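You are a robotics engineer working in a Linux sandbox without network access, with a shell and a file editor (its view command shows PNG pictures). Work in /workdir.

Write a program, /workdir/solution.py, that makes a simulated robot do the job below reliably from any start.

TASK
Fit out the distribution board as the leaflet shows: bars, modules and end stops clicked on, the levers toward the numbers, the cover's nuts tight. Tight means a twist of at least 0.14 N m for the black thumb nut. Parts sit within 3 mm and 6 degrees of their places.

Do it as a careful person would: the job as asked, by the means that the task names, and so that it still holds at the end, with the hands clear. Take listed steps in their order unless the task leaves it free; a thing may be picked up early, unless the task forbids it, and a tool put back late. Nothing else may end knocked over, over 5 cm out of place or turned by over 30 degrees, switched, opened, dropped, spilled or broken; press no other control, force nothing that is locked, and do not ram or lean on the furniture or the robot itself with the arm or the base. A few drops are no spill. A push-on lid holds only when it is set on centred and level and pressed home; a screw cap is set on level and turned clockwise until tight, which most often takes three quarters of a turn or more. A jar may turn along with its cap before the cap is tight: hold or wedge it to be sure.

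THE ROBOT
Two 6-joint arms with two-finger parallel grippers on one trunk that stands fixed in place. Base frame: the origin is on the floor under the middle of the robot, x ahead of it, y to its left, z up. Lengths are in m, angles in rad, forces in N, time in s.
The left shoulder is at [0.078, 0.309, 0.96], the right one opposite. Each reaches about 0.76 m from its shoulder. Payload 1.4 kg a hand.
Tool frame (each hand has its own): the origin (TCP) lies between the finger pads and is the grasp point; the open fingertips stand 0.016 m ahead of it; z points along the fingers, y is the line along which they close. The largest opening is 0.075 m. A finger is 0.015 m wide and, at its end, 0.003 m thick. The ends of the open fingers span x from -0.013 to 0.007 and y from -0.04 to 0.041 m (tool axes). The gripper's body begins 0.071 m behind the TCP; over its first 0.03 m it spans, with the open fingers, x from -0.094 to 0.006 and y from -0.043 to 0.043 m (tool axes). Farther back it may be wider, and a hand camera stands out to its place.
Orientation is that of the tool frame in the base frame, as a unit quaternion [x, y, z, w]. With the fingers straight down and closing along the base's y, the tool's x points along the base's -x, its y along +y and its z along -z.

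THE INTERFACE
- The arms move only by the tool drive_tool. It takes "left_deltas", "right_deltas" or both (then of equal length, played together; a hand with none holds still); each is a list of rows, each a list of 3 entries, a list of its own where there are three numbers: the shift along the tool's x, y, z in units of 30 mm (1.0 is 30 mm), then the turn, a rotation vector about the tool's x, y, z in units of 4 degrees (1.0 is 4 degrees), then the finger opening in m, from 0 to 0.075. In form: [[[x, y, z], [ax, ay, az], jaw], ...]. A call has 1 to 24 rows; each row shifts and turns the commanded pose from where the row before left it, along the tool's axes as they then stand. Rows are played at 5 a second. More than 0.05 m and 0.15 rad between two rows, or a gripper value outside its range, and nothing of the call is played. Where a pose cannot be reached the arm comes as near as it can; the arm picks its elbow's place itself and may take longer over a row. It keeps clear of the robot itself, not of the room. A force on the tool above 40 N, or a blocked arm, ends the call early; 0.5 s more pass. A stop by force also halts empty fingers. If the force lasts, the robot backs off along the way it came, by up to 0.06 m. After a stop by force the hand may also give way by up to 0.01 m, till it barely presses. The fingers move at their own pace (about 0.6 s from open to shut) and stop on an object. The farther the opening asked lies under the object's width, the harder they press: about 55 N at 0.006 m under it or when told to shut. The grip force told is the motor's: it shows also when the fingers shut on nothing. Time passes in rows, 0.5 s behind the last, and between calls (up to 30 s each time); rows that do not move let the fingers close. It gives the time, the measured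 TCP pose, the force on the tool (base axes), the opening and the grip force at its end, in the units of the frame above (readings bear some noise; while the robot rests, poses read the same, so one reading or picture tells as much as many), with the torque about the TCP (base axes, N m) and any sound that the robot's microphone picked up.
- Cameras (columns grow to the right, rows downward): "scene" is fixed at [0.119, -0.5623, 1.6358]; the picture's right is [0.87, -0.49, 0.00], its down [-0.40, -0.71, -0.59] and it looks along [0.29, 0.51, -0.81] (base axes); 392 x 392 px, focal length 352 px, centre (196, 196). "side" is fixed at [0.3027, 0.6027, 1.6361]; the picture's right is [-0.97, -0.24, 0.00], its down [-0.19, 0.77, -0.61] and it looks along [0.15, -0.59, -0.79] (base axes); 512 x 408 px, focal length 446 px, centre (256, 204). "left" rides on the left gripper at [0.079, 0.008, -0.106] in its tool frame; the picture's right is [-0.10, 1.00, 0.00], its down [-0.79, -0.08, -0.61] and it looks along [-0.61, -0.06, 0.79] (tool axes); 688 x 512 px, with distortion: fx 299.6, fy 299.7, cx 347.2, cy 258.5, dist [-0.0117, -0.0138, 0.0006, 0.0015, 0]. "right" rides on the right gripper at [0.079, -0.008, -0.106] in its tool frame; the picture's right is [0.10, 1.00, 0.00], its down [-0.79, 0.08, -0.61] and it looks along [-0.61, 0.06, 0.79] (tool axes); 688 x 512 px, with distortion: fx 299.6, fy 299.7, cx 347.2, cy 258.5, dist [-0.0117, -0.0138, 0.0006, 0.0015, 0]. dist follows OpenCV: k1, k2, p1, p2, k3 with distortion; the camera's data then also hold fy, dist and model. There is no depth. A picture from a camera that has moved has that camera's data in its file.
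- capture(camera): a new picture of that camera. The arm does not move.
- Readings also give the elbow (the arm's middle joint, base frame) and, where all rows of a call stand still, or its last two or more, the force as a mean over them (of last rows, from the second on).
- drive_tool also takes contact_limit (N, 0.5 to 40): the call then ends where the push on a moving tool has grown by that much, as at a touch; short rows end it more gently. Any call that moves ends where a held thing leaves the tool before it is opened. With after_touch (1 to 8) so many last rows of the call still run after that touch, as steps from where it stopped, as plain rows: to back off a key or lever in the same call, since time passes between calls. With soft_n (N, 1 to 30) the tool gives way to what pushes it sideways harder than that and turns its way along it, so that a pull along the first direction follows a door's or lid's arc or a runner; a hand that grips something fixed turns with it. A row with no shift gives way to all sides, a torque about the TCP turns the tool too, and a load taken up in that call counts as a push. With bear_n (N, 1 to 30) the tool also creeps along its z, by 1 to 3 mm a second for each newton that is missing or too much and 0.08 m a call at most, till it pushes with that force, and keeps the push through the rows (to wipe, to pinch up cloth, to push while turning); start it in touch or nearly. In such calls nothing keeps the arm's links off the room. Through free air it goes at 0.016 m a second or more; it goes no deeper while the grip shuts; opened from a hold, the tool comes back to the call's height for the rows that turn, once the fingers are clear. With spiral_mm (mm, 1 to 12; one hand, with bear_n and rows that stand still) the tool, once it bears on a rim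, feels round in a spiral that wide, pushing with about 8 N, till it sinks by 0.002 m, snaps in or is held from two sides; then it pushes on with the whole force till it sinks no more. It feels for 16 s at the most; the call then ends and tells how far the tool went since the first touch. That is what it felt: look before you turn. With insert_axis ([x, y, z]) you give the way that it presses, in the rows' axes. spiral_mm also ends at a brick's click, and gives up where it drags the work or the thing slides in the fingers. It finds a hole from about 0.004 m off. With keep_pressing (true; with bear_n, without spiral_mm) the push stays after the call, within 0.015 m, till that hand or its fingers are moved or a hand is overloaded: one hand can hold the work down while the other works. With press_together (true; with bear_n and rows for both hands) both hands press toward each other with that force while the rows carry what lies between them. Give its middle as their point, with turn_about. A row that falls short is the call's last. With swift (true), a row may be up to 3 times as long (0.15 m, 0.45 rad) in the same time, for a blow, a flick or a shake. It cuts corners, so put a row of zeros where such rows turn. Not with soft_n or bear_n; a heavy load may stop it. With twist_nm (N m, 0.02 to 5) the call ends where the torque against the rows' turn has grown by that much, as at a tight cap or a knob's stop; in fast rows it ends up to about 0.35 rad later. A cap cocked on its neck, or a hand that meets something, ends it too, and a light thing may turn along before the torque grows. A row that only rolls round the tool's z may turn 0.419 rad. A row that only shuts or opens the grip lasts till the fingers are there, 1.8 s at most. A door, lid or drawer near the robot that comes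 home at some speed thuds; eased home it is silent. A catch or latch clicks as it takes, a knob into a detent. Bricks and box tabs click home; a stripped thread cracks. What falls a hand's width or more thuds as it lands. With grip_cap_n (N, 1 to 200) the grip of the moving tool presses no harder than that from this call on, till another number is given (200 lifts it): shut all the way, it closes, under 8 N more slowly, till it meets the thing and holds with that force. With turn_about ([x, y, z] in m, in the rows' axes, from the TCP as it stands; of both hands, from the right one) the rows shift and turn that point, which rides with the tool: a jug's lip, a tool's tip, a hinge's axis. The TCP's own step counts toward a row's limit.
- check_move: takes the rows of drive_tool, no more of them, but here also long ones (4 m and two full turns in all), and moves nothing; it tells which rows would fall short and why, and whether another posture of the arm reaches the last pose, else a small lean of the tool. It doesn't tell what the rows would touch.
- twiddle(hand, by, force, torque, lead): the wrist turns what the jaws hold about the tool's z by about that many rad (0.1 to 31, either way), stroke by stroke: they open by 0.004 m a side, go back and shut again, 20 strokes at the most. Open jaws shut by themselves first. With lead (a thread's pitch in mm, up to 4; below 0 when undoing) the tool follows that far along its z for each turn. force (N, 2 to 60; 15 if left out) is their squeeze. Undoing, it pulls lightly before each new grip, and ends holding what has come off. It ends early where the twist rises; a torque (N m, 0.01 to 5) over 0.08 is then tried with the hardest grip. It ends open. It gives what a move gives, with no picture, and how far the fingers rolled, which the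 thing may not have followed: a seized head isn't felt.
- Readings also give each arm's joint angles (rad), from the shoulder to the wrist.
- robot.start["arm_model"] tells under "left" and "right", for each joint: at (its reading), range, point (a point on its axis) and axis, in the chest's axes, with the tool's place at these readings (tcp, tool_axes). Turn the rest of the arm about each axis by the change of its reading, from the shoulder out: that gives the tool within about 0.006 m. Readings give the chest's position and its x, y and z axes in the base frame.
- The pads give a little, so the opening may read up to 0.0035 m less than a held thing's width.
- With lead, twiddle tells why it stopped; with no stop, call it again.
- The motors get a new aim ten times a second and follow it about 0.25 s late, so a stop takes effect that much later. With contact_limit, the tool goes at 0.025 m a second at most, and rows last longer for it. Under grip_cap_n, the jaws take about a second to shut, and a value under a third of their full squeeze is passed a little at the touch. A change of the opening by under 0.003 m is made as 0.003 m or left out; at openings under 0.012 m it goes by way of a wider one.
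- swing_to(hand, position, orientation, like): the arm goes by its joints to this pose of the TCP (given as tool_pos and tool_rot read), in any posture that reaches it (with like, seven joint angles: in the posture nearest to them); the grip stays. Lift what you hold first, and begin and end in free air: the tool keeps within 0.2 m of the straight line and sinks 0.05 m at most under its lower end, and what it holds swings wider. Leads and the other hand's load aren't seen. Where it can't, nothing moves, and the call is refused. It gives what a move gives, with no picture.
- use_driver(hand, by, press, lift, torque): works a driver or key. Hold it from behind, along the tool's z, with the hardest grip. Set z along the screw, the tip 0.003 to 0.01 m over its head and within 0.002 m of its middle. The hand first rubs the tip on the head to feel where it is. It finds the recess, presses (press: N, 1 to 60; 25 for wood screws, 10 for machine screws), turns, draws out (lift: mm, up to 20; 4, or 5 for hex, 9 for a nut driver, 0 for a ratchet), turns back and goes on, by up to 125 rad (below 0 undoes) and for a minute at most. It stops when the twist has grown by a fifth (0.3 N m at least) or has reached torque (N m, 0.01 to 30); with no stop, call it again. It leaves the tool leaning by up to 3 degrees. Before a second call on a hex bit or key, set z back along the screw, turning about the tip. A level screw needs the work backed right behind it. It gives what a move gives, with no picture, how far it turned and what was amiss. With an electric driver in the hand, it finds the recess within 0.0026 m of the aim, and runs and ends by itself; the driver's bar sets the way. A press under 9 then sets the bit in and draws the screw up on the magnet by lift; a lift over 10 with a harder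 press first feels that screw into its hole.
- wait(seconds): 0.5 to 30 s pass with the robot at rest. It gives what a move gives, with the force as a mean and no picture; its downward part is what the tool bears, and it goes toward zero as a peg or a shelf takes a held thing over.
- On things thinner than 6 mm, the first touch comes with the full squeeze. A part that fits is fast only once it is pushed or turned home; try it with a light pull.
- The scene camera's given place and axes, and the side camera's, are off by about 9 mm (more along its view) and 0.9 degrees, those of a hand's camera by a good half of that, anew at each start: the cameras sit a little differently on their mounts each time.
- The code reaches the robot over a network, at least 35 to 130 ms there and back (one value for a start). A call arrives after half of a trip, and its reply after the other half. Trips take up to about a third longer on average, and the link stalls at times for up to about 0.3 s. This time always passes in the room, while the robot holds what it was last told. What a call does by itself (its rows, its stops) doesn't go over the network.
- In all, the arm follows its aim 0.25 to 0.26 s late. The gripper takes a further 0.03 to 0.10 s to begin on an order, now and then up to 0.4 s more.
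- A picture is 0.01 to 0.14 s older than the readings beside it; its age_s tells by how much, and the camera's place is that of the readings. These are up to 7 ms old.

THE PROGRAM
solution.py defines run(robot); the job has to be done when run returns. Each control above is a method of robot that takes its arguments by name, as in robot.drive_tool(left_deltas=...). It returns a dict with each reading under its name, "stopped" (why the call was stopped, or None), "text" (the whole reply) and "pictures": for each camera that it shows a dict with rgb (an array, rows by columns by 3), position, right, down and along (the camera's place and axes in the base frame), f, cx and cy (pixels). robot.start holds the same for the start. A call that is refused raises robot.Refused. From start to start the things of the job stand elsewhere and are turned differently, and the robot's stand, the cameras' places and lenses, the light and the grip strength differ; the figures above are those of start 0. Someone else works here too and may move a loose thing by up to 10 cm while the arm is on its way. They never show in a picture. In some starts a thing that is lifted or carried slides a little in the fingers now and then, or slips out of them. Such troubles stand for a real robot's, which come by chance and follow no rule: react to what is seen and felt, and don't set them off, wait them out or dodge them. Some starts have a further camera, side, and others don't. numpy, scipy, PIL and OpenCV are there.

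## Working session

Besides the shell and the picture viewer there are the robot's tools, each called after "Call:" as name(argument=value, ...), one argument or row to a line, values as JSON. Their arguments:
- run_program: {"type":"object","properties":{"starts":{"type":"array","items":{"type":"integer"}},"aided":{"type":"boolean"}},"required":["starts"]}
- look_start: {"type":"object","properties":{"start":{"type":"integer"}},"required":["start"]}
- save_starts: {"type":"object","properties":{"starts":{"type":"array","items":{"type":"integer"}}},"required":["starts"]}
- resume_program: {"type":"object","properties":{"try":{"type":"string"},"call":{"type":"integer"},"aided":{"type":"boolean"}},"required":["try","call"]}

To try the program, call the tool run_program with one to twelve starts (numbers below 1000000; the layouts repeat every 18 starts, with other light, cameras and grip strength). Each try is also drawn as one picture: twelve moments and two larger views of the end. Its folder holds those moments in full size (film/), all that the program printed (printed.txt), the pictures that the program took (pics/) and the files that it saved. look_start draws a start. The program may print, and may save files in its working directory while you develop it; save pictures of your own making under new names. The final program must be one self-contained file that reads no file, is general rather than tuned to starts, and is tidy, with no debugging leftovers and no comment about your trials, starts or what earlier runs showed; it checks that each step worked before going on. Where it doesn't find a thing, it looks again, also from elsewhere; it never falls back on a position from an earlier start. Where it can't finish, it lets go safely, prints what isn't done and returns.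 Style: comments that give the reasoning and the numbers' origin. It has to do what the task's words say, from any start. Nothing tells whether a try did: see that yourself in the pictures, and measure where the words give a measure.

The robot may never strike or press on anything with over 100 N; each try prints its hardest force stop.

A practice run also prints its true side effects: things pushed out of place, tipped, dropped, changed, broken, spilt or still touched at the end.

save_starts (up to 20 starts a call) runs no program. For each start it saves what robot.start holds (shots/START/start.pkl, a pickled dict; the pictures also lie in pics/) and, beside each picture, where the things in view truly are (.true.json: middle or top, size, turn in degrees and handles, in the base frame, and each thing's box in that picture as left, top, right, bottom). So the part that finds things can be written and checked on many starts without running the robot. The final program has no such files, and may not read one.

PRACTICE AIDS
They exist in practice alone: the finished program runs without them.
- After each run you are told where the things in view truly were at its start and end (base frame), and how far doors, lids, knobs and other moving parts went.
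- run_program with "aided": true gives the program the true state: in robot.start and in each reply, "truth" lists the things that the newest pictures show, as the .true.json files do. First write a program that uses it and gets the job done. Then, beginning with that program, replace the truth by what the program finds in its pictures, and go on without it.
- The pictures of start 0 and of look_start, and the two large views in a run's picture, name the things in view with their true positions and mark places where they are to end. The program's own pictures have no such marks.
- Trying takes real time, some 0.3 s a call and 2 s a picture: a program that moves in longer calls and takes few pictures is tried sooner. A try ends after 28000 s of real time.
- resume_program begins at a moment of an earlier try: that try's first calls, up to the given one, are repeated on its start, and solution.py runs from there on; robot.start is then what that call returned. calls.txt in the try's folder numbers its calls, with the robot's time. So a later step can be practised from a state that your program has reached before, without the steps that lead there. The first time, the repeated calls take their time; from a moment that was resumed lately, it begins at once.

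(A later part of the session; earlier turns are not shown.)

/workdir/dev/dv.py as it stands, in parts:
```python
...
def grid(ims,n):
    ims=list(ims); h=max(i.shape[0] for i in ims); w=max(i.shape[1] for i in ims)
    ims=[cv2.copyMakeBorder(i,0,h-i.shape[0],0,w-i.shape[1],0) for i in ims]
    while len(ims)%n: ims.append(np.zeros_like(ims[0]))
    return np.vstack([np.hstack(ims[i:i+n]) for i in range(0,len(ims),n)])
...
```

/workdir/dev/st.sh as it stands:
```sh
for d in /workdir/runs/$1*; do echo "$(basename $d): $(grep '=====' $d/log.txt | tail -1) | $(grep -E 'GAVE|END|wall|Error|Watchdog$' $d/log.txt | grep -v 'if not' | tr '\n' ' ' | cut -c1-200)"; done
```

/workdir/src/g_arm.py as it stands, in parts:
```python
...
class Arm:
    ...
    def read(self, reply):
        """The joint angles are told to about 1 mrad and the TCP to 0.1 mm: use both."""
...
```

```bash
cd /workdir && ls runs | tail -12 && bash dev/st.sh 050 | cut -c1-220 | head -120
```

```text
047_start109
049_start103
050_start110
050_start111
050_start112
050_start113
050_start114
050_start115
050_start116
050_start117
050_start118
050_start119
050_start110: ===== 5 leakage breaker | GAVE UP main switch GAVE UP leakage breaker END t=2088 calls 971 wall 6293 cpu 1555 
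050_start111: ===== 12 green breaker | GAVE UP leakage breaker GAVE UP green breaker END t=2521 calls 1430 wall 7046 cpu 1525 
050_start112: ===== 19 thumb nut | END t=2292 calls 1352 wall 4176 cpu 404 
050_start113: ===== 19 thumb nut | GAVE UP cable entry GAVE UP thumb nut END t=3044 calls 1815 wall 6117 cpu 741 
050_start114: ===== 15 end stop | GAVE UP green breaker GAVE UP end stop END t=2197 calls 1215 wall 5887 cpu 1160 
050_start115: ===== 6 yellow breaker | GAVE UP leakage breaker GAVE UP yellow breaker END t=1723 calls 832 wall 5512 cpu 1484 
050_start116: ===== 10 green breaker | GAVE UP red breaker GAVE UP green breaker END t=2174 calls 1239 wall 5633 cpu 1007 
050_start117: ===== 14 end stop | GAVE UP green breaker GAVE UP end stop END t=2977 calls 1554 wall 7379 cpu 1608 
050_start118: ===== 12 green breaker | GAVE UP leakage breaker GAVE UP green breaker END t=2221 calls 1083 wall 6761 cpu 1880 
050_start119: ===== 19 thumb nut | END t=2074 calls 1217 wall 3836 cpu 318 
```

```bash
cd /workdir && for s in 110 111 112 113 114; do echo "#### $s"; grep -E '^(DROP|GAVE|WATCH|[a-z ]+: |  missing|SURVEY)' runs/050_start$s/log.txt | grep -v SURVEY | cut -c1-150 | uniq -c | head -48; done
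```

```text
#### 110
      1   missing []
      1 blue bar: the right arm cannot reach there
      1 DROP busbar [ 0.524 -0.024  0.788] height 44 call 45
      1 blue bar: the busbar has slipped (emulated)
      1   missing []
      1 DROP busbar [ 0.542 -0.165  0.864] height 119 call 82
      1 blue bar: the busbar has slipped (emulated)
      1   missing []
      1 DROP blue bar [0.383 0.15  0.888] height 137 call 134
      1 blue bar: the blue bar has slipped (emulated)
      1   missing []
      1 blue bar: the fingers do not get round the blue bar
      1 blue bar: the blue bar is not where it was
      1   missing []
      1 DROP green bar [ 0.38  -0.088  0.86 ] height 98 call 242
      1 green bar: the green bar has slipped (emulated)
      1   missing []
      1 green bar: the green bar has slipped from the left hand
      1   missing []
      1 green bar: something is in the way of the green bar
      1 DROP cable entry [0.391 0.338 0.843] height 92 call 375
      1 cable entry: the cable entry has slipped (emulated)
      1   missing []
      1 DROP main switch [0.404 0.143 0.892] height 112 call 475
      1 main switch: the main switch has slipped (emulated)
      1   missing []
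      1 main switch: the main switch is not where it was
      1   missing []
      1 main switch: the leakage breaker is not where it was
      1   missing []
      1 main switch: the jaws have missed the main switch
      1 main switch: the main switch is not where it was
      1   missing []
      1 main switch: the main switch is not where it was
      1   missing []
      1 main switch: the jaws have missed the main switch
      1 main switch: the main switch is not where it was
      1   missing ['main switch']
      1   missing []
      1 main switch: the main switch is not where it was
      1   missing []
      1 main switch: the main switch is not where it was
      1   missing []
      1 main switch: the leakage breaker is not where it was
      1 WATCHDOG
      1 GAVE UP main switch
      1 leakage breaker: the left arm fell short
      1 leakage breaker: the right arm fell short
#### 111
      1   missing []
      1 cable entry: the cable entry does not go in
      1 DROP cable entry [ 0.462 -0.198  0.796] height 45 call 359
      1 cable entry: the cable entry has slipped (emulated)
      1   missing []
      1 cable entry: the cable entry is not where it was
      1   missing []
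      1 cable entry: the cable entry is not where it was
      1   missing []
      1 cable entry: the leakage breaker is not where it was
      1   missing []
      1 DROP leakage breaker [ 0.564 -0.177  0.912] height 117 call 608
      1 leakage breaker: the leakage breaker has slipped (emulated)
      1   missing ['leakage breaker']
      1   missing []
      1 leakage breaker: the jaws have missed the leakage breaker
      1 leakage breaker: the leakage breaker is not where it was
      1   missing ['leakage breaker']
      1   missing []
      1 leakage breaker: the fingers do not get round the leakage breaker
      1 leakage breaker: the leakage breaker is not where it was
      1   missing ['leakage breaker']
      1   missing []
      1 leakage breaker: the jaws have missed the leakage breaker
      4   missing ['leakage breaker']
      1 WATCHDOG
      1 GAVE UP leakage breaker
      1 red breaker: the red breaker does not go in
      1 DROP red breaker [ 0.535 -0.201  0.834] height 55 call 1113
      1 red breaker: the red breaker has slipped from the right hand
      1   missing ['leakage breaker']
      1 red breaker: the fingers do not get round the red breaker
      1   missing ['leakage breaker']
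      1 red breaker: the red breaker is not where it was
      1   missing ['leakage breaker']
      1 red breaker: the fingers do not get round the red breaker
     15 green breaker: something is in the way of the green breaker
      1 GAVE UP green breaker
#### 112
      1   missing []
      1 DROP blue bar [0.322 0.017 0.891] height 132 call 41
      1 blue bar: the blue bar has slipped (emulated)
      1   missing []
      1 DROP blue bar [0.361 0.047 0.831] height 78 call 83
      1 blue bar: the blue bar has slipped (emulated)
      1   missing []
      1 DROP green bar [ 0.538 -0.146  0.798] height 47 call 186
      1 green bar: the green bar has slipped (emulated)
      1   missing []
      1 DROP main switch [0.475 0.217 0.894] height 115 call 360
      1 main switch: the main switch has slipped (emulated)
      1   missing []
      1 DROP blue breaker [ 0.478 -0.098  0.873] height 95 call 563
      1 blue breaker: the blue breaker has slipped (emulated)
      1   missing []
      1 DROP green breaker [0.525 0.182 0.875] height 97 call 730
      1 green breaker: the green breaker has slipped (emulated)
      1   missing []
      1 DROP end stop [0.457 0.182 0.852] height 107 call 818
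      1 end stop: the end stop has slipped (emulated)
      1   missing []
      1 DROP end stop [0.338 0.089 0.843] height 90 call 868
      1 end stop: the end stop has slipped (emulated)
      1   missing []
      1 DROP end stop [0.345 0.083 0.838] height 87 call 902
      1 end stop: the end stop has slipped (emulated)
      1   missing ['busbar']
      1   missing []
      1 thumb nut: the fingers do not get round the nut
#### 113
      1   missing ['busbar']
      1 DROP green bar [ 0.381 -0.     0.946] height 189 call 76
      1 green bar: the green bar has slipped (emulated)
      1   missing ['busbar']
      1 green bar: the jaws have missed the green bar
      1 green bar: the green bar is not where it was
      1   missing ['busbar']
      3 green bar: the jaws have missed the green bar
      1   missing ['green bar', 'busbar']
      1   missing ['busbar']
      3 green bar: the jaws have missed the green bar
      1   missing ['busbar']
      1 DROP cable entry [0.432 0.102 0.841] height 91 call 320
      1 cable entry: the cable entry has slipped (emulated)
      1   missing []
      1 DROP cable entry [0.358 0.101 0.857] height 108 call 351
      1 cable entry: the cable entry has slipped (emulated)
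      1   missing []
      1 cable entry: the cable entry is not where it was
      1   missing []
      2 cable entry: there is no way to bring the cable entry to its seat
      1   missing []
      3 cable entry: there is no way to bring the cable entry to its seat
      1   missing []
      3 cable entry: there is no way to bring the cable entry to its seat
      1   missing []
      3 cable entry: there is no way to bring the cable entry to its seat
      1   missing ['busbar']
      3 cable entry: there is no way to bring the cable entry to its seat
      1 GAVE UP cable entry
      1   missing []
      1 DROP main switch [0.471 0.05  0.821] height 43 call 610
      1 main switch: the main switch has slipped (emulated)
      1   missing []
      1 DROP blue breaker [ 0.533 -0.344  0.871] height 93 call 803
      1 blue breaker: the blue breaker has slipped (emulated)
      1   missing []
      1 DROP red breaker [0.477 0.015 0.899] height 121 call 907
      1 red breaker: the red breaker has slipped (emulated)
      1   missing []
      1 DROP green breaker [0.369 0.128 0.883] height 105 call 977
      1 green breaker: the green breaker has slipped (emulated)
      1   missing []
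      1 DROP end stop [0.48  0.036 0.884] height 120 call 1078
      1 end stop: the end stop has slipped (emulated)
      1   missing []
      1 DROP cover [ 0.597 -0.037  0.879] height 99 call 1287
      1 cover: the cover has slipped (emulated)
#### 114
      1   missing []
      1 DROP cable entry [0.458 0.275 0.841] height 90 call 139
      1 cable entry: the cable entry has slipped (emulated)
      1   missing []
      1 DROP main switch [0.609 0.194 0.865] height 98 call 224
      1 main switch: the main switch has slipped (emulated)
      1   missing []
      1 blue breaker: the fingers do not get round the blue breaker
      1 DROP green breaker [0.408 0.175 0.881] height 103 call 571
      1 green breaker: the green breaker has slipped (emulated)
      1   missing []
      1 DROP green breaker [0.317 0.147 0.882] height 104 call 620
      1 green breaker: the green breaker has slipped (emulated)
      1   missing []
      1 green breaker: the jaws have missed the green breaker
      1   missing []
      1 green breaker: the green breaker is not where it was
      1   missing []
      1 green breaker: the green breaker is not where it was
      1   missing []
      1 green breaker: the jaws have missed the green breaker
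      1   missing []
      3 green breaker: the jaws have missed the green breaker
      1   missing []
      1 green breaker: the green breaker is not where it was
      1 WATCHDOG
      1 GAVE UP green breaker
      1 blank module: the left arm fell short
      1 blank module: the right arm fell short
      1   missing []
      1 blank module: the jaws have missed the green breaker
      1   missing []
      1 blank module: the green breaker is not where it was
      1   missing []
      1 blank module: the green breaker is not where it was
      1   missing []
      3 end stop: there is no way to bring the end stop to its seat
      1   missing []
      3 end stop: the jaws have missed the green breaker
      1   missing []
      3 end stop: the jaws have missed the green breaker
      1   missing []
      1 end stop: the green breaker is not where it was
      1   missing []
      1 end stop: the jaws have missed the green breaker
      1 end stop: the green breaker is not where it was
      1   missing []
      3 end stop: there is no way to bring the end stop to its seat
```

```bash
cd /workdir && for s in 115 116 117 118 119; do echo "#### $s"; grep -E '^(DROP|GAVE|WATCH|[a-z ]+: |  missing|SURVEY)' runs/050_start$s/log.txt | grep -v SURVEY | cut -c1-150 | uniq -c | head -44; done
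```

```text
#### 115
      1   missing []
      1 green bar: the right hand has missed the green bar
      1 DROP leakage breaker [ 0.332 -0.396  0.863] height 105 call 314
      1 leakage breaker: the leakage breaker has slipped (emulated)
      1   missing []
      1 DROP leakage breaker [ 0.387 -0.302  0.904] height 116 call 362
      1 leakage breaker: the leakage breaker has slipped (emulated)
      1   missing []
      1 leakage breaker: the leakage breaker is not where it was
      1   missing []
      1 leakage breaker: the leakage breaker is not where it was
      1   missing []
      2 leakage breaker: the jaws have missed the leakage breaker
      1   missing []
      1 leakage breaker: the leakage breaker is not where it was
      1   missing []
      1 leakage breaker: the leakage breaker is not where it was
      1   missing ['leakage breaker']
      1   missing []
      1 WATCHDOG
      1 GAVE UP leakage breaker
      1 yellow breaker: the leakage breaker is not where it was
      1   missing []
      1 yellow breaker: the jaws have missed the leakage breaker
      1 yellow breaker: the leakage breaker is not where it was
      1   missing []
      1 yellow breaker: the leakage breaker is not where it was
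      1   missing []
      1 yellow breaker: the leakage breaker is not where it was
      1   missing []
      1 yellow breaker: the leakage breaker is not where it was
      1   missing []
      1 yellow breaker: the leakage breaker is not where it was
      1   missing []
      1 yellow breaker: the leakage breaker is not where it was
      1   missing []
      1 yellow breaker: the leakage breaker is not where it was
      1   missing []
      1 yellow breaker: the leakage breaker is not where it was
      1   missing ['leakage breaker']
      1 DROP yellow breaker [0.515 0.149 0.863] height 85 call 788
      1 yellow breaker: the yellow breaker has slipped (emulated)
      1   missing []
      1 yellow breaker: the leakage breaker is not where it was
#### 116
      1   missing []
      1 DROP cable entry [0.336 0.004 0.842] height 91 call 212
      1 cable entry: the cable entry has slipped (emulated)
      1   missing []
      1 DROP cable entry [0.328 0.027 0.84 ] height 90 call 244
      1 cable entry: the cable entry has slipped (emulated)
      1   missing []
      1 DROP main switch [0.373 0.447 0.842] height 81 call 318
      1 main switch: the main switch has slipped (emulated)
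      1   missing []
      1 DROP main switch [0.357 0.46  0.805] height 46 call 349
      1 main switch: the main switch has slipped (emulated)
      1   missing []
      1 DROP main switch [0.36  0.467 0.805] height 47 call 380
      1 main switch: the main switch has slipped (emulated)
      1   missing []
      1 DROP yellow breaker [0.521 0.145 0.868] height 89 call 502
      1 yellow breaker: the yellow breaker has slipped (emulated)
      1   missing []
      1 DROP yellow breaker [0.314 0.087 0.816] height 38 call 532
      1 yellow breaker: the yellow breaker has slipped (emulated)
      1   missing []
      1 blue breaker: the fingers do not get round the blue breaker
      1 blue breaker: the blue breaker has slipped from the left hand
      1   missing []
      1 blue breaker: the fingers do not get round the blue breaker
      1 red breaker: something is in the way of the red breaker
      1 red breaker: the red breaker has slipped from the right hand
      1   missing []
      1 red breaker: the fingers do not get round the red breaker
      1   missing []
      1 red breaker: the jaws have missed the red breaker
      1 red breaker: the red breaker is not where it was
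      1   missing ['busbar']
      2 red breaker: something is in the way of the red breaker
      1 WATCHDOG
      1 GAVE UP red breaker
      1 green breaker: the red breaker is not where it was
      1   missing []
      2 green breaker: the fingers do not get round the red breaker
      1   missing []
      3 green breaker: the fingers do not get round the red breaker
      1   missing []
      1 green breaker: the red breaker is not where it was
#### 117
      1   missing []
      1 DROP busbar [0.312 0.058 0.764] height 20 call 41
      1 blue bar: the busbar has slipped (emulated)
      1   missing []
      1 DROP green bar [ 0.408 -0.045  0.891] height 132 call 122
      1 green bar: the green bar has slipped (emulated)
      1   missing []
      1 DROP green bar [ 0.447 -0.11   0.858] height 96 call 186
      1 green bar: the green bar has slipped (emulated)
      1   missing []
      1 DROP cable entry [0.46  0.213 0.843] height 93 call 282
      1 cable entry: the cable entry has slipped (emulated)
      1   missing []
      1 DROP cable entry [ 0.356 -0.266  0.847] height 97 call 369
      1 cable entry: the cable entry has slipped (emulated)
      1   missing []
      1 main switch: the main switch has slipped from the left hand
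      1   missing []
      1 DROP main switch [0.355 0.373 0.87 ] height 88 call 456
      1 main switch: the main switch has slipped (emulated)
      1   missing []
      1 DROP main switch [0.43  0.195 0.9  ] height 119 call 502
      1 main switch: the main switch has slipped (emulated)
      1   missing []
      1 DROP blue breaker [ 0.426 -0.334  0.885] height 107 call 666
      1 blue breaker: the blue breaker has slipped (emulated)
      1   missing []
      1 DROP red breaker [ 0.482 -0.1    0.877] height 99 call 810
      1 red breaker: the red breaker has slipped (emulated)
      1   missing []
      1 DROP red breaker [ 0.362 -0.139  0.842] height 92 call 843
      1 red breaker: the red breaker has slipped (emulated)
      1   missing []
      1 red breaker: the red breaker has slipped from the right hand
      1   missing []
      1 DROP green breaker [ 0.476 -0.12   0.885] height 107 call 976
      1 green breaker: the green breaker has slipped (emulated)
      1   missing ['green breaker']
      1   missing []
      1 green breaker: the green breaker is not where it was
      1   missing []
      1 green breaker: the green breaker is not where it was
      1   missing []
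      2 green breaker: the jaws have missed the green breaker
#### 118
      1   missing []
      1 DROP leakage breaker [ 0.518 -0.234  0.88 ] height 102 call 298
      1 leakage breaker: the leakage breaker has slipped (emulated)
      1   missing []
     13 leakage breaker: the left hand does not see the leakage breaker
      1 leakage breaker: no free way for the left arm
      1 GAVE UP leakage breaker
      1   missing []
      1 DROP blue breaker [ 0.527 -0.294  0.888] height 108 call 502
      1 blue breaker: the blue breaker has slipped (emulated)
      1   missing []
      1 blue breaker: the leakage breaker is not where it was
      1   missing []
      1 blue breaker: the jaws have missed the leakage breaker
      1   missing []
      1 blue breaker: the leakage breaker is not where it was
      1   missing ['thumb nut']
      1 blue breaker: the leakage breaker is not where it was
      1   missing []
      1 blue breaker: the jaws have missed the leakage breaker
      1   missing []
      1 blue breaker: the leakage breaker is not where it was
      1   missing []
      1 blue breaker: the leakage breaker is not where it was
      1   missing []
      1 blue breaker: the leakage breaker is not where it was
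      1   missing ['leakage breaker']
      1 DROP green breaker [0.371 0.174 0.8  ] height 22 call 834
      1 green breaker: the green breaker has slipped (emulated)
      1   missing []
      1 green breaker: the leakage breaker is not where it was
      1   missing []
      1 green breaker: the leakage breaker is not where it was
      1   missing ['leakage breaker']
      1 green breaker: the green breaker is not where it was
      1   missing []
      1 green breaker: the leakage breaker is not where it was
      1   missing []
      1 green breaker: the leakage breaker is not where it was
      1   missing []
      1 green breaker: the leakage breaker is not where it was
      1   missing ['leakage breaker']
      2 green breaker: there is no way to bring the green breaker to its seat
      1   missing ['thumb nut']
#### 119
      1   missing []
      1 DROP cable entry [0.513 0.454 0.877] height 126 call 120
      1 cable entry: the cable entry has slipped (emulated)
      1   missing []
      1 DROP leakage breaker [0.366 0.079 0.886] height 108 call 292
      1 leakage breaker: the leakage breaker has slipped (emulated)
      1   missing []
      1 DROP blue breaker [0.318 0.108 0.799] height 21 call 421
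      1 blue breaker: the blue breaker has slipped (emulated)
      1   missing []
      1 DROP green breaker [ 0.464 -0.263  0.87 ] height 92 call 542
      1 green breaker: the green breaker has slipped (emulated)
      1   missing []
      1 DROP end stop [0.324 0.115 0.835] height 89 call 706
      1 end stop: the end stop has slipped (emulated)
      1   missing []
      1 thumb nut: the fingers do not get round the thumb nut
      1 DROP thumb nut [0.484 0.357 0.819] height 72 call 898
      1 thumb nut: the thumb nut has slipped (emulated)
      1   missing []
```

Call:
save_starts(
  starts=[110,111,112,113,114,115,116,117,118,119],
)

```text
shots/110: start.pkl, pics/000_scene.true.json, pics/000_right.true.json, pics/000_left.true.json, pics/000_side.true.json
shots/111: start.pkl, pics/000_scene.true.json, pics/000_right.true.json, pics/000_left.true.json, pics/000_side.true.json
shots/112: start.pkl, pics/000_scene.true.json, pics/000_right.true.json, pics/000_left.true.json, pics/000_side.true.json
shots/113: start.pkl, pics/000_scene.true.json, pics/000_right.true.json, pics/000_left.true.json, pics/000_side.true.json
shots/114: start.pkl, pics/000_scene.true.json, pics/000_right.true.json, pics/000_left.true.json, pics/000_side.true.json
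shots/115: start.pkl, pics/000_scene.true.json, pics/000_right.true.json, pics/000_left.true.json, pics/000_side.true.json
shots/116: start.pkl, pics/000_scene.true.json, pics/000_right.true.json, pics/000_left.true.json, pics/000_side.true.json
shots/117: start.pkl, pics/000_scene.true.json, pics/000_right.true.json, pics/000_left.true.json, pics/000_side.true.json
shots/118: start.pkl, pics/000_scene.true.json, pics/000_right.true.json, pics/000_left.true.json, pics/000_side.true.json
shots/119: start.pkl, pics/000_scene.true.json, pics/000_right.true.json, pics/000_left.true.json, pics/000_side.true.json
```

```bash
cd /workdir && cat tmp/s.py && cat dev/looks.py && cat tmp/sl.py && python tmp/sl.py 047 | head -40; python tmp/sl.py 050 | head
```

```text
"""python tmp/s.py RUN START STATE firstpic [forget kinds]: redo a survey offline"""
exec(open('dev/head.txt').read())
import re as _re
run,start,state,first=sys.argv[1],int(sys.argv[2]),sys.argv[3],int(sys.argv[4])
sc,viewer=offline(f'runs/{run}/{state}.state',start)
pics=sorted((int(os.path.basename(p).split('_')[0]),p) for p in glob.glob(f'runs/{run}/pics/*.png'))
pics=[p for n,p in pics if n>=first][:12]; print([os.path.basename(p) for p in pics])
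for a in sc.arms:
    if a.held: sc.things.remove(a.held); a.held=None
for k in sys.argv[5:]: sc.things=[t for t in sc.things if t.fitted or t.kind.name!=k]
views=[]
for l,r in zip(pics[::2],pics[1::2]):
    viewer(r,.05); views.append([viewer(l,.05),viewer(r,.05)])
views=[v for k in (0,3,4,2,5,1) for v in views[k]]
for v in views: sc.anchor(v)
known=[t.middle() for t in sc.things]; t0=time.process_time()
sc.find_things(views,True); print('cpu %.0f'%(time.process_time()-t0))
new=[t for t in sc.things if min(norm(t.middle()-m) for m in known)>.004]
for t in new: print(t.kind.name,t.middle(),'up',t.T[2,:3].round(2),t.flat,'%.2f'%t.score)
print('missing',[k for k in KINDS if sc.missing(KINDS[k])])
ims=[overlay(v,[t],sc.others(t),TABLE,size=(340,340)) for t in new for v in sc.best_views(views,t,4)]
if ims: cv2.imwrite('tmp/a.png',grid(ims,4))
pickle.dump([(t.kind.name,t.T,t.flat) for t in new],open('tmp/new.pkl','wb'))
for t in new:
    t0=time.process_time(); P=Planner(sc,t); st,c=P.plan(seat_of(sc,dict(SEATS)[t.kind.name])); print(show_steps(st),c,'cpu %.0f'%(time.process_time()-t0))
"""python dev/looks.py RUN n1 n2 ... : overlays of the believed state on the program's pictures -> tmp/a.png"""
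exec(open('/workdir/dev/dv.py').read())
def looks(run):
    f=open(glob.glob('/workdir/runs/%s*/looks.pkl'%run)[0],'rb'); out={}
    while True:
        try: s=pickle.load(f)
        except EOFError: return out
        out[s['n']]=s
def restore(s):
    v=View(dict(rgb=cv2.imdecode(s['jpg'],1)[...,::-1].copy(),f=s['f'][0],fy=s['f'][1],cx=s['centre'][0]+.5,cy=s['centre'][1]+.5,dist=s['k']),s['T'])
    side=1 if s['arm']=='left' else -1
    v.hand=[Body(sh,T) for sh,T in zip(FINGER_MASKS*2+[PALMS[side],PALMS[-side]],s['hand'])]
    things=[]
    for n,T,fitted,flat in s['things']: t=Thing(KINDS[n],T); t.fitted,t.flat=fitted,flat; things.append(t)
    return v,Thing(BASE_KIND,s['base']),things
if __name__=='__main__':
    L=looks(sys.argv[1]); ims=[]; plain='p' in sys.argv; zoom='z' in sys.argv
    for n in [int(a) for a in sys.argv[2:] if a.isdigit()]:
        v,base,things=restore(L[n])
        if plain: im=cv2.resize(v.rgb[::-1,::-1,::-1],None,fx=2 if zoom else 1,fy=2 if zoom else 1,interpolation=cv2.INTER_CUBIC)
        else: im=overlay(v,[base]+things,[],TABLE,s=2 if zoom else 1,full=True)
        if zoom: im=np.ascontiguousarray(im[256:768,344:1032])
        cv2.putText(im,str(n),(3,16),0,0.6,(0,255,255),2); ims.append(im)
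    cv2.imwrite('/workdir/tmp/a.png',grid(ims,min(2,len(ims))))
exec(open('dev/head.txt').read())
for run in sorted(glob.glob('runs/0*_start*')):
    if run<'runs/'+sys.argv[1] or not os.path.exists(run+'/moves.pkl'): continue
    f=open(run+'/moves.pkl','rb'); M=[]
    while True:
        try: M.append(pickle.load(f))
        except Exception: break
    t0=None; carries=0; out=[]; held=0
    for k,m in enumerate(M):
        if m['held'] and (k==0 or not M[k-1]['held']): t0=M[k-1]['t']; carries+=1
        if m['held']: held+=m['t']-M[k-1]['t']
        if m['stopped'] and 'left the tool' in m['stopped']:
            T=forward(m['side'],m['after']); out.append('   %d %s %s after %.1fs at %s z=%.0f %s'%(m['n'],m['held'],m['who'][1:],m['t']-t0,T[:2,3].round(2),(T[2,3]-.74)*1e3,m['stopped'][11:17]))
    log=open(run+'/log.txt').read(); slid=[l.split('slid')[1] for l in log.split('\n') if '* slid' in l]
    if out or carries>25: print(run[5:],'carries',carries,'held %.0f s'%held,'slid',len(slid)); print(*out,sep='\n',end='\n'*bool(out))
047_start100 carries 35 held 643 s slid 4
047_start101 carries 34 held 520 s slid 2
047_start102 carries 26 held 628 s slid 5
   38 blue bar ['travel', 'hand_over'] after 6.7s at [0.47 0.35] z=114 row 6 
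   482 blue breaker ['rise', 'pick'] after 3.0s at [ 0.55 -0.24] z=119 row 8 
   510 blue breaker ['rise', 'pick'] after 2.4s at [ 0.53 -0.23] z=116 row 8 
047_start103 carries 29 held 612 s slid 3
047_start104 carries 35 held 514 s slid 0
047_start105 carries 29 held 727 s slid 1
   274 main switch ['travel', 'hover'] after 3.2s at [0.32 0.14] z=96 row 1 
047_start106 carries 32 held 521 s slid 0
047_start107 carries 13 held 160 s slid 0
   287 yellow breaker ['travel', 'hover'] after 5.8s at [0.44 0.09] z=193 row 10
047_start108 carries 35 held 612 s slid 0
047_start109 carries 23 held 375 s slid 2
   721 green breaker ['travel', 'hover'] after 4.4s at [0.51 0.21] z=130 row 4 
050_start110 carries 16 held 189 s slid 2
   272 green bar ['follow', 'rise'] after 2.3s at [ 0.29 -0.17] z=64 row 7 
050_start111 carries 31 held 844 s slid 1
050_start112 carries 45 held 622 s slid 3
050_start113 carries 46 held 688 s slid 2
050_start114 carries 31 held 407 s slid 0
050_start116 carries 33 held 482 s slid 3
   598 blue breaker ['follow', 'rise'] after 1.9s at [0.4  0.25] z=90 row 3 
050_start117 carries 42 held 498 s slid 2
   426 main switch ['follow', 'travel'] after 4.3s at [0.37 0.42] z=108 row 4 
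   877 red breaker ['follow', 'rise'] after 2.1s at [ 0.36 -0.17] z=57 row 6 
050_start118 carries 36 held 372 s slid 4
050_start119 carries 43 held 577 s slid 1
050_start110 carries 16 held 189 s slid 2
   272 green bar ['follow', 'rise'] after 2.3s at [ 0.29 -0.17] z=64 row 7 
050_start111 carries 31 held 844 s slid 1
050_start112 carries 45 held 622 s slid 3
050_start113 carries 46 held 688 s slid 2
050_start114 carries 31 held 407 s slid 0
050_start116 carries 33 held 482 s slid 3
   598 blue breaker ['follow', 'rise'] after 1.9s at [0.4  0.25] z=90 row 3 
050_start117 carries 42 held 498 s slid 2
   426 main switch ['follow', 'travel'] after 4.3s at [0.37 0.42] z=108 row 4 
```

```bash
cd /workdir && awk '/DROP main switch/{f=1} f' runs/050_start110/log.txt | grep -v -E '^  [a-z]+ [a-z]+ (breaker )?\[|anchor' | cut -c1-170 | head -60; grep -E '^  (main|leak)' runs/050_start110/log.txt | tail -24
```

```text
DROP main switch [0.404 0.143 0.892] height 112 call 475
main switch: the main switch has slipped (emulated)
SURVEY
  cover [ 0.662 -0.044  0.77 ] 1.73
  busbar [ 0.41  -0.379  0.743] 1.49
  missing []
STATE a495 at call 495 t 832.2
PLAN main switch piR40/36 ofR66/36 taL73/45 fiL40/45 3.7 t=832 call 495 cpu 290
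   [look 497 right]
   locate main switch edges 0.23/88 colours 0.58 shown 1.00 [ 1.053 -1.417  5.121] [ 2.856  6.546 -0.652]
   locate main switch edges 0.28/99 colours 0.75 shown 1.00 [  0.677 -14.645  -3.706] [10.656 15.11  -0.824]
main switch: the main switch is not where it was
   reconsidered main switch leakage breaker 1.1169458942441184
SURVEY
  cover [ 0.662 -0.044  0.77 ] 1.65
  busbar [ 0.409 -0.379  0.743] 1.50
  missing []
STATE a517 at call 517 t 894.4
PLAN leakage breaker piR34/46~5 seR40/46 piR30/45 fiR60/45 4.2 t=894 call 517 cpu 358
   [look 519 right]
   locate leakage breaker edges 0.24/197 colours 0.75 shown 0.99 [-0.655  1.616 -0.128] [ 6.47  -1.351  4.51 ]
   locate leakage breaker edges 0.21/174 colours 0.69 shown 0.99 [  0.155  -5.773 -11.723] [-16.342 -23.202   2.18 ]
main switch: the leakage breaker is not where it was
SURVEY
  cover [ 0.662 -0.044  0.77 ] 1.74
  busbar [ 0.41  -0.379  0.743] 1.14
  missing []
STATE a539 at call 539 t 955.1
PLAN main switch piL11/36 ofL70/36 taR74/36 fiR20/36 3.0 t=955 call 539 cpu 427
   [look 541 left]
   locate main switch edges 0.43/188 colours 0.90 shown 1.00 [-0.506 -2.692 -1.318] [ 1.998 -0.98  -0.399]
   [look 544 left]
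   locate main switch edges 0.52/168 colours 0.86 shown 1.00 [-1.367 -2.341  1.067] [ 1.386 -2.415 -1.268]
   closed 25.6 on 35.6 miss [-0.13   0.758  0.483]
main switch: the jaws have missed the main switch
STATE a548 at call 548 t 995.7
PLAN main switch piL16/46~10 ofL52/46 taR58/36 fiR20/36 3.6 t=996 call 548 cpu 430
   [look 550 left]
   locate main switch edges 0.21/189 colours 0.45 shown 1.00 [-2.812  1.108  1.448] [-1.627 -2.975  4.966]
   locate main switch edges 0.48/102 colours 0.93 shown 1.00 [ -2.638 -21.706   6.045] [19.805 -6.463 -2.444]
main switch: the main switch is not where it was
SURVEY
  cover [ 0.662 -0.045  0.77 ] 1.71
  busbar [ 0.409 -0.379  0.743] 1.52
  missing []
STATE a570 at call 570 t 1027.8
PLAN main switch piL24/46 ofL32/46 taR30/45 fiR30/45 4.5 t=1028 call 570 cpu 503
   [look 572 left]
   locate main switch edges 0.09/178 colours 0.61 shown 0.90 [-0.433 -1.719 -0.209] [ 2.981 -0.528 -0.71 ]
   locate main switch edges 0.38/171 colours 0.67 shown 0.88 [  7.319  -8.189 -22.045] [ 5.195 16.346  1.368]
main switch: the main switch is not where it was
SURVEY
  cover [ 0.662 -0.044  0.77 ] 1.58
  busbar [ 0.409 -0.379  0.743] 1.41
  missing []
STATE a592 at call 592 t 1088.2
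PLAN main switch piL33/36 ofL74/36 taR82/36 fiR30/36 3.8 t=1088 call 592 cpu 575
   [look 594 left]
   locate main switch edges 0.35/164 colours 0.81 shown 0.96 [ 0.147 -7.887 -1.134] [ 8.295 -5.453  1.411]
   [look 598 left]
  leakage breaker [ 0.679 -0.342  0.758] 1.37
  main switch [0.449 0.098 0.856] PROPPED 1.09
  leakage breaker [ 0.68  -0.342  0.758] 1.36
  main switch [0.511 0.08  0.789] PROPPED 1.16
  main switch [ 0.679 -0.341  0.758] 1.43
  leakage breaker [0.449 0.077 0.792] PROPPED 1.06
  main switch [ 0.68  -0.341  0.758] 1.37
  leakage breaker [0.482 0.078 0.842] PROPPED 1.01
  leakage breaker [ 0.68  -0.341  0.758] 1.49
  main switch [0.441 0.056 0.803] PROPPED 1.14
  leakage breaker [ 0.678 -0.342  0.758] 1.31
  main switch [ 0.436 -0.164  0.842] PROPPED 1.21
  leakage breaker [ 0.679 -0.341  0.758] 1.34
  main switch [ 0.442 -0.172  0.84 ] PROPPED 1.09
  main switch [ 0.679 -0.343  0.758] 1.39
  leakage breaker [ 0.431 -0.147  0.782] PROPPED 1.03
  leakage breaker [ 0.679 -0.341  0.758] 1.24
  main switch [ 0.438 -0.142  0.778] PROPPED 1.06
  leakage breaker [ 0.679 -0.341  0.758] 1.34
  main switch [ 0.442 -0.151  0.773] PROPPED 1.06
  leakage breaker [ 0.68  -0.341  0.758] 1.42
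  main switch [0.463 0.096 0.84 ] PROPPED 1.15
  leakage breaker [ 0.679 -0.341  0.758] 1.29
  leakage breaker [ 0.679 -0.341  0.758] 1.30
```

```bash
cd /workdir && cat > tmp/sv.py <<'E'
"""python tmp/sv.py RUN first k1 k2.. : show survey pictures (index into the next 12 pics)"""
exec(open('dev/head.txt').read())
ims=[]
for a in sys.argv[1:]:
    run,first,ks=a.split(':'); run=glob.glob('runs/*%s'%run)[-1]
    pics=sorted((int(os.path.basename(p).split('_')[0]),p) for p in glob.glob(f'{run}/pics/*.png'))
    pics=[p for n,p in pics if n>=int(first)][:12]
    for k in ks.split(','):
        im=np.ascontiguousarray(cv2.imread(pics[int(k)])[::-1,::-1]); cv2.putText(im,run[-3:]+' '+os.path.basename(pics[int(k)]),(3,16),0,0.6,(0,255,255),2); ims.append(im)
cv2.imwrite('tmp/a.png',grid(ims,2))
E
python tmp/sv.py 110:476:6 111:609:6 115:363:7 118:299:7
```

```text
(no output)
```

View /workdir/tmp/a.png

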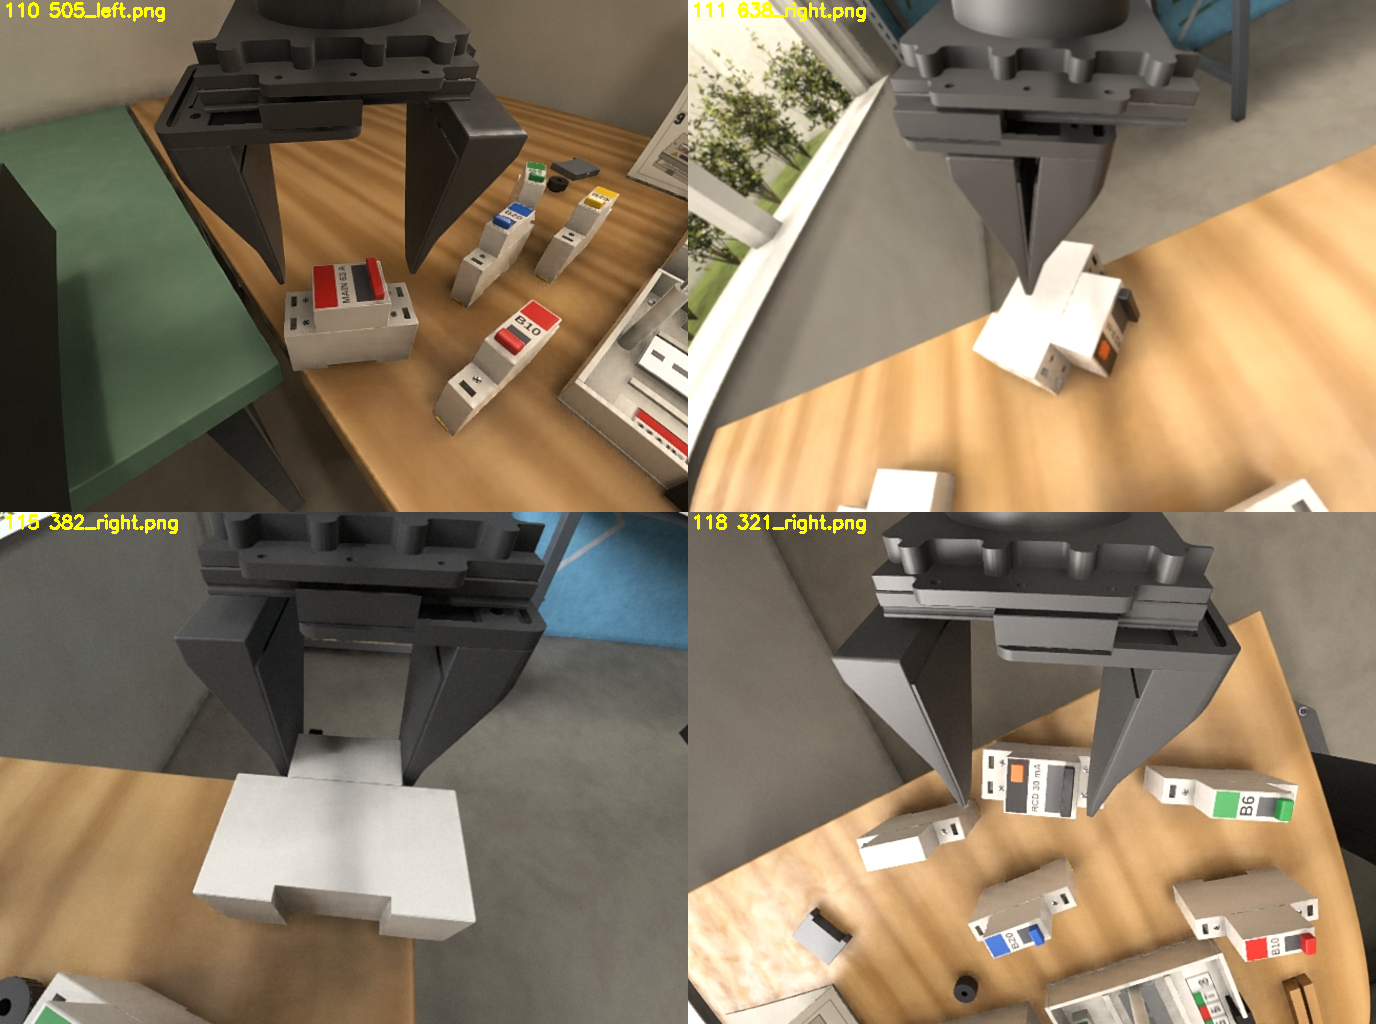

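```bash
cd /workdir && ls runs/050_start110/pics | sort -n | tr '\n' ' ' | cut -c1-1800; echo; sed -n 470,500p runs/050_start110/calls.txt | cut -c1-150
```

```text
000_left.json 000_left.png 000_right.json 000_right.png 000_scene.json 000_scene.png 000_side.json 000_side.png 003_left.json 003_left.png 004_right.json 004_right.png 006_left.json 006_left.png 007_right.json 007_right.png 010_left.json 010_left.png 011_right.json 011_right.png 013_left.json 013_left.png 014_right.json 014_right.png 017_left.json 017_left.png 018_right.json 018_right.png 020_left.json 020_left.png 021_right.json 021_right.png 024_left.json 024_left.png 025_right.json 025_right.png 027_left.json 027_left.png 028_right.json 028_right.png 031_left.json 031_left.png 032_right.json 032_right.png 036_right.json 036_right.png 044_left.json 044_left.png 050_left.json 050_left.png 058_left.json 058_left.png 059_right.json 059_right.png 062_left.json 062_left.png 063_right.json 063_right.png 065_left.json 065_left.png 066_right.json 066_right.png 069_left.json 069_left.png 070_right.json 070_right.png 072_left.json 072_left.png 073_right.json 073_right.png 075_left.json 075_left.png 076_right.json 076_right.png 081_right.json 081_right.png 086_right.json 086_right.png 095_right.json 095_right.png 100_left.json 100_left.png 101_right.json 101_right.png 104_left.json 104_left.png 105_right.json 105_right.png 107_left.json 107_left.png 108_right.json 108_right.png 110_left.json 110_left.png 111_right.json 111_right.png 114_left.json 114_left.png 115_right.json 115_right.png 117_left.json 117_left.png 118_right.json 118_right.png 122_right.json 122_right.png 127_right.json 127_right.png 135_right.json 135_right.png 138_right.json 138_right.png 142_right.json 142_right.png 146_left.json 146_left.png 148_left.json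 148_left.png 153_left.json 153_left.png 158_left.json 158_left.png 159_right.json 159_right.png 161_left.json 161_left.png 162_right.json 162_right.png 164_

470 799.8 s drive_tool
471 800.5 s drive_tool
472 801.5 s drive_tool
473 802.8 s drive_tool
474 802.9 s capture
475 807.1 s drive_tool
476 809.7 s drive_tool
477 811.5 s drive_tool
478 811.6 s capture
479 811.7 s capture
480 815.5 s drive_tool
481 815.6 s capture
482 815.6 s capture
483 817.2 s drive_tool
484 817.3 s capture
485 817.4 s capture
486 822.4 s drive_tool
487 822.5 s capture
488 822.5 s capture
489 825.9 s drive_tool
490 826.0 s capture
491 826.1 s capture
492 828.0 s drive_tool
493 828.1 s capture
494 828.2 s capture
495 832.2 s drive_tool
496 867.2 s drive_tool
497 867.3 s capture
498 872.0 s drive_tool
499 873.6 s drive_tool
500 873.7 s capture
```

```bash
cd /workdir && cat >> dev/dv.py <<'E'

def pics_of(run):
    """call number -> picture file"""
    run=glob.glob('/workdir/runs/*%s'%run)[-1]
    pics=[p for n,p in sorted((int(os.path.basename(p).split('_')[0]),p) for p in glob.glob(f'{run}/pics/*.png')) if n]
    calls=[int(l.split()[0]) for l in open(run+'/calls.txt') if 'capture' in l]
    assert len(pics)==len(calls),(len(pics),len(calls))
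    return dict(zip(calls,pics))
def survey_pics(run,after):
    P=pics_of(run); ns=[n for n in P if n>after]
    for i in range(len(ns)-11):
        if all(ns[i+2*k]+1==ns[i+2*k+1] for k in range(6)): return [P[n] for n in ns[i:i+12]],ns[i+11]
E
cat > tmp/sv.py <<'E'
"""python tmp/sv.py RUN:after:k1,k2.. : show survey pictures"""
exec(open('dev/head.txt').read())
ims=[]
for a in sys.argv[1:]:
    run,first,ks=a.split(':'); pics,_=survey_pics(run,int(first))
    for k in ks.split(','):
        im=np.ascontiguousarray(cv2.imread(pics[int(k)])[::-1,::-1]); cv2.putText(im,run[-3:]+' '+os.path.basename(pics[int(k)]),(3,16),0,0.6,(0,255,255),2); ims.append(im)
cv2.imwrite('tmp/a.png',grid(ims,2))
E
python tmp/sv.py 050_start110:476:0 050_start111:609:7 050_start115:363:1 050_start117:977:7
```

```text
(no output)
```

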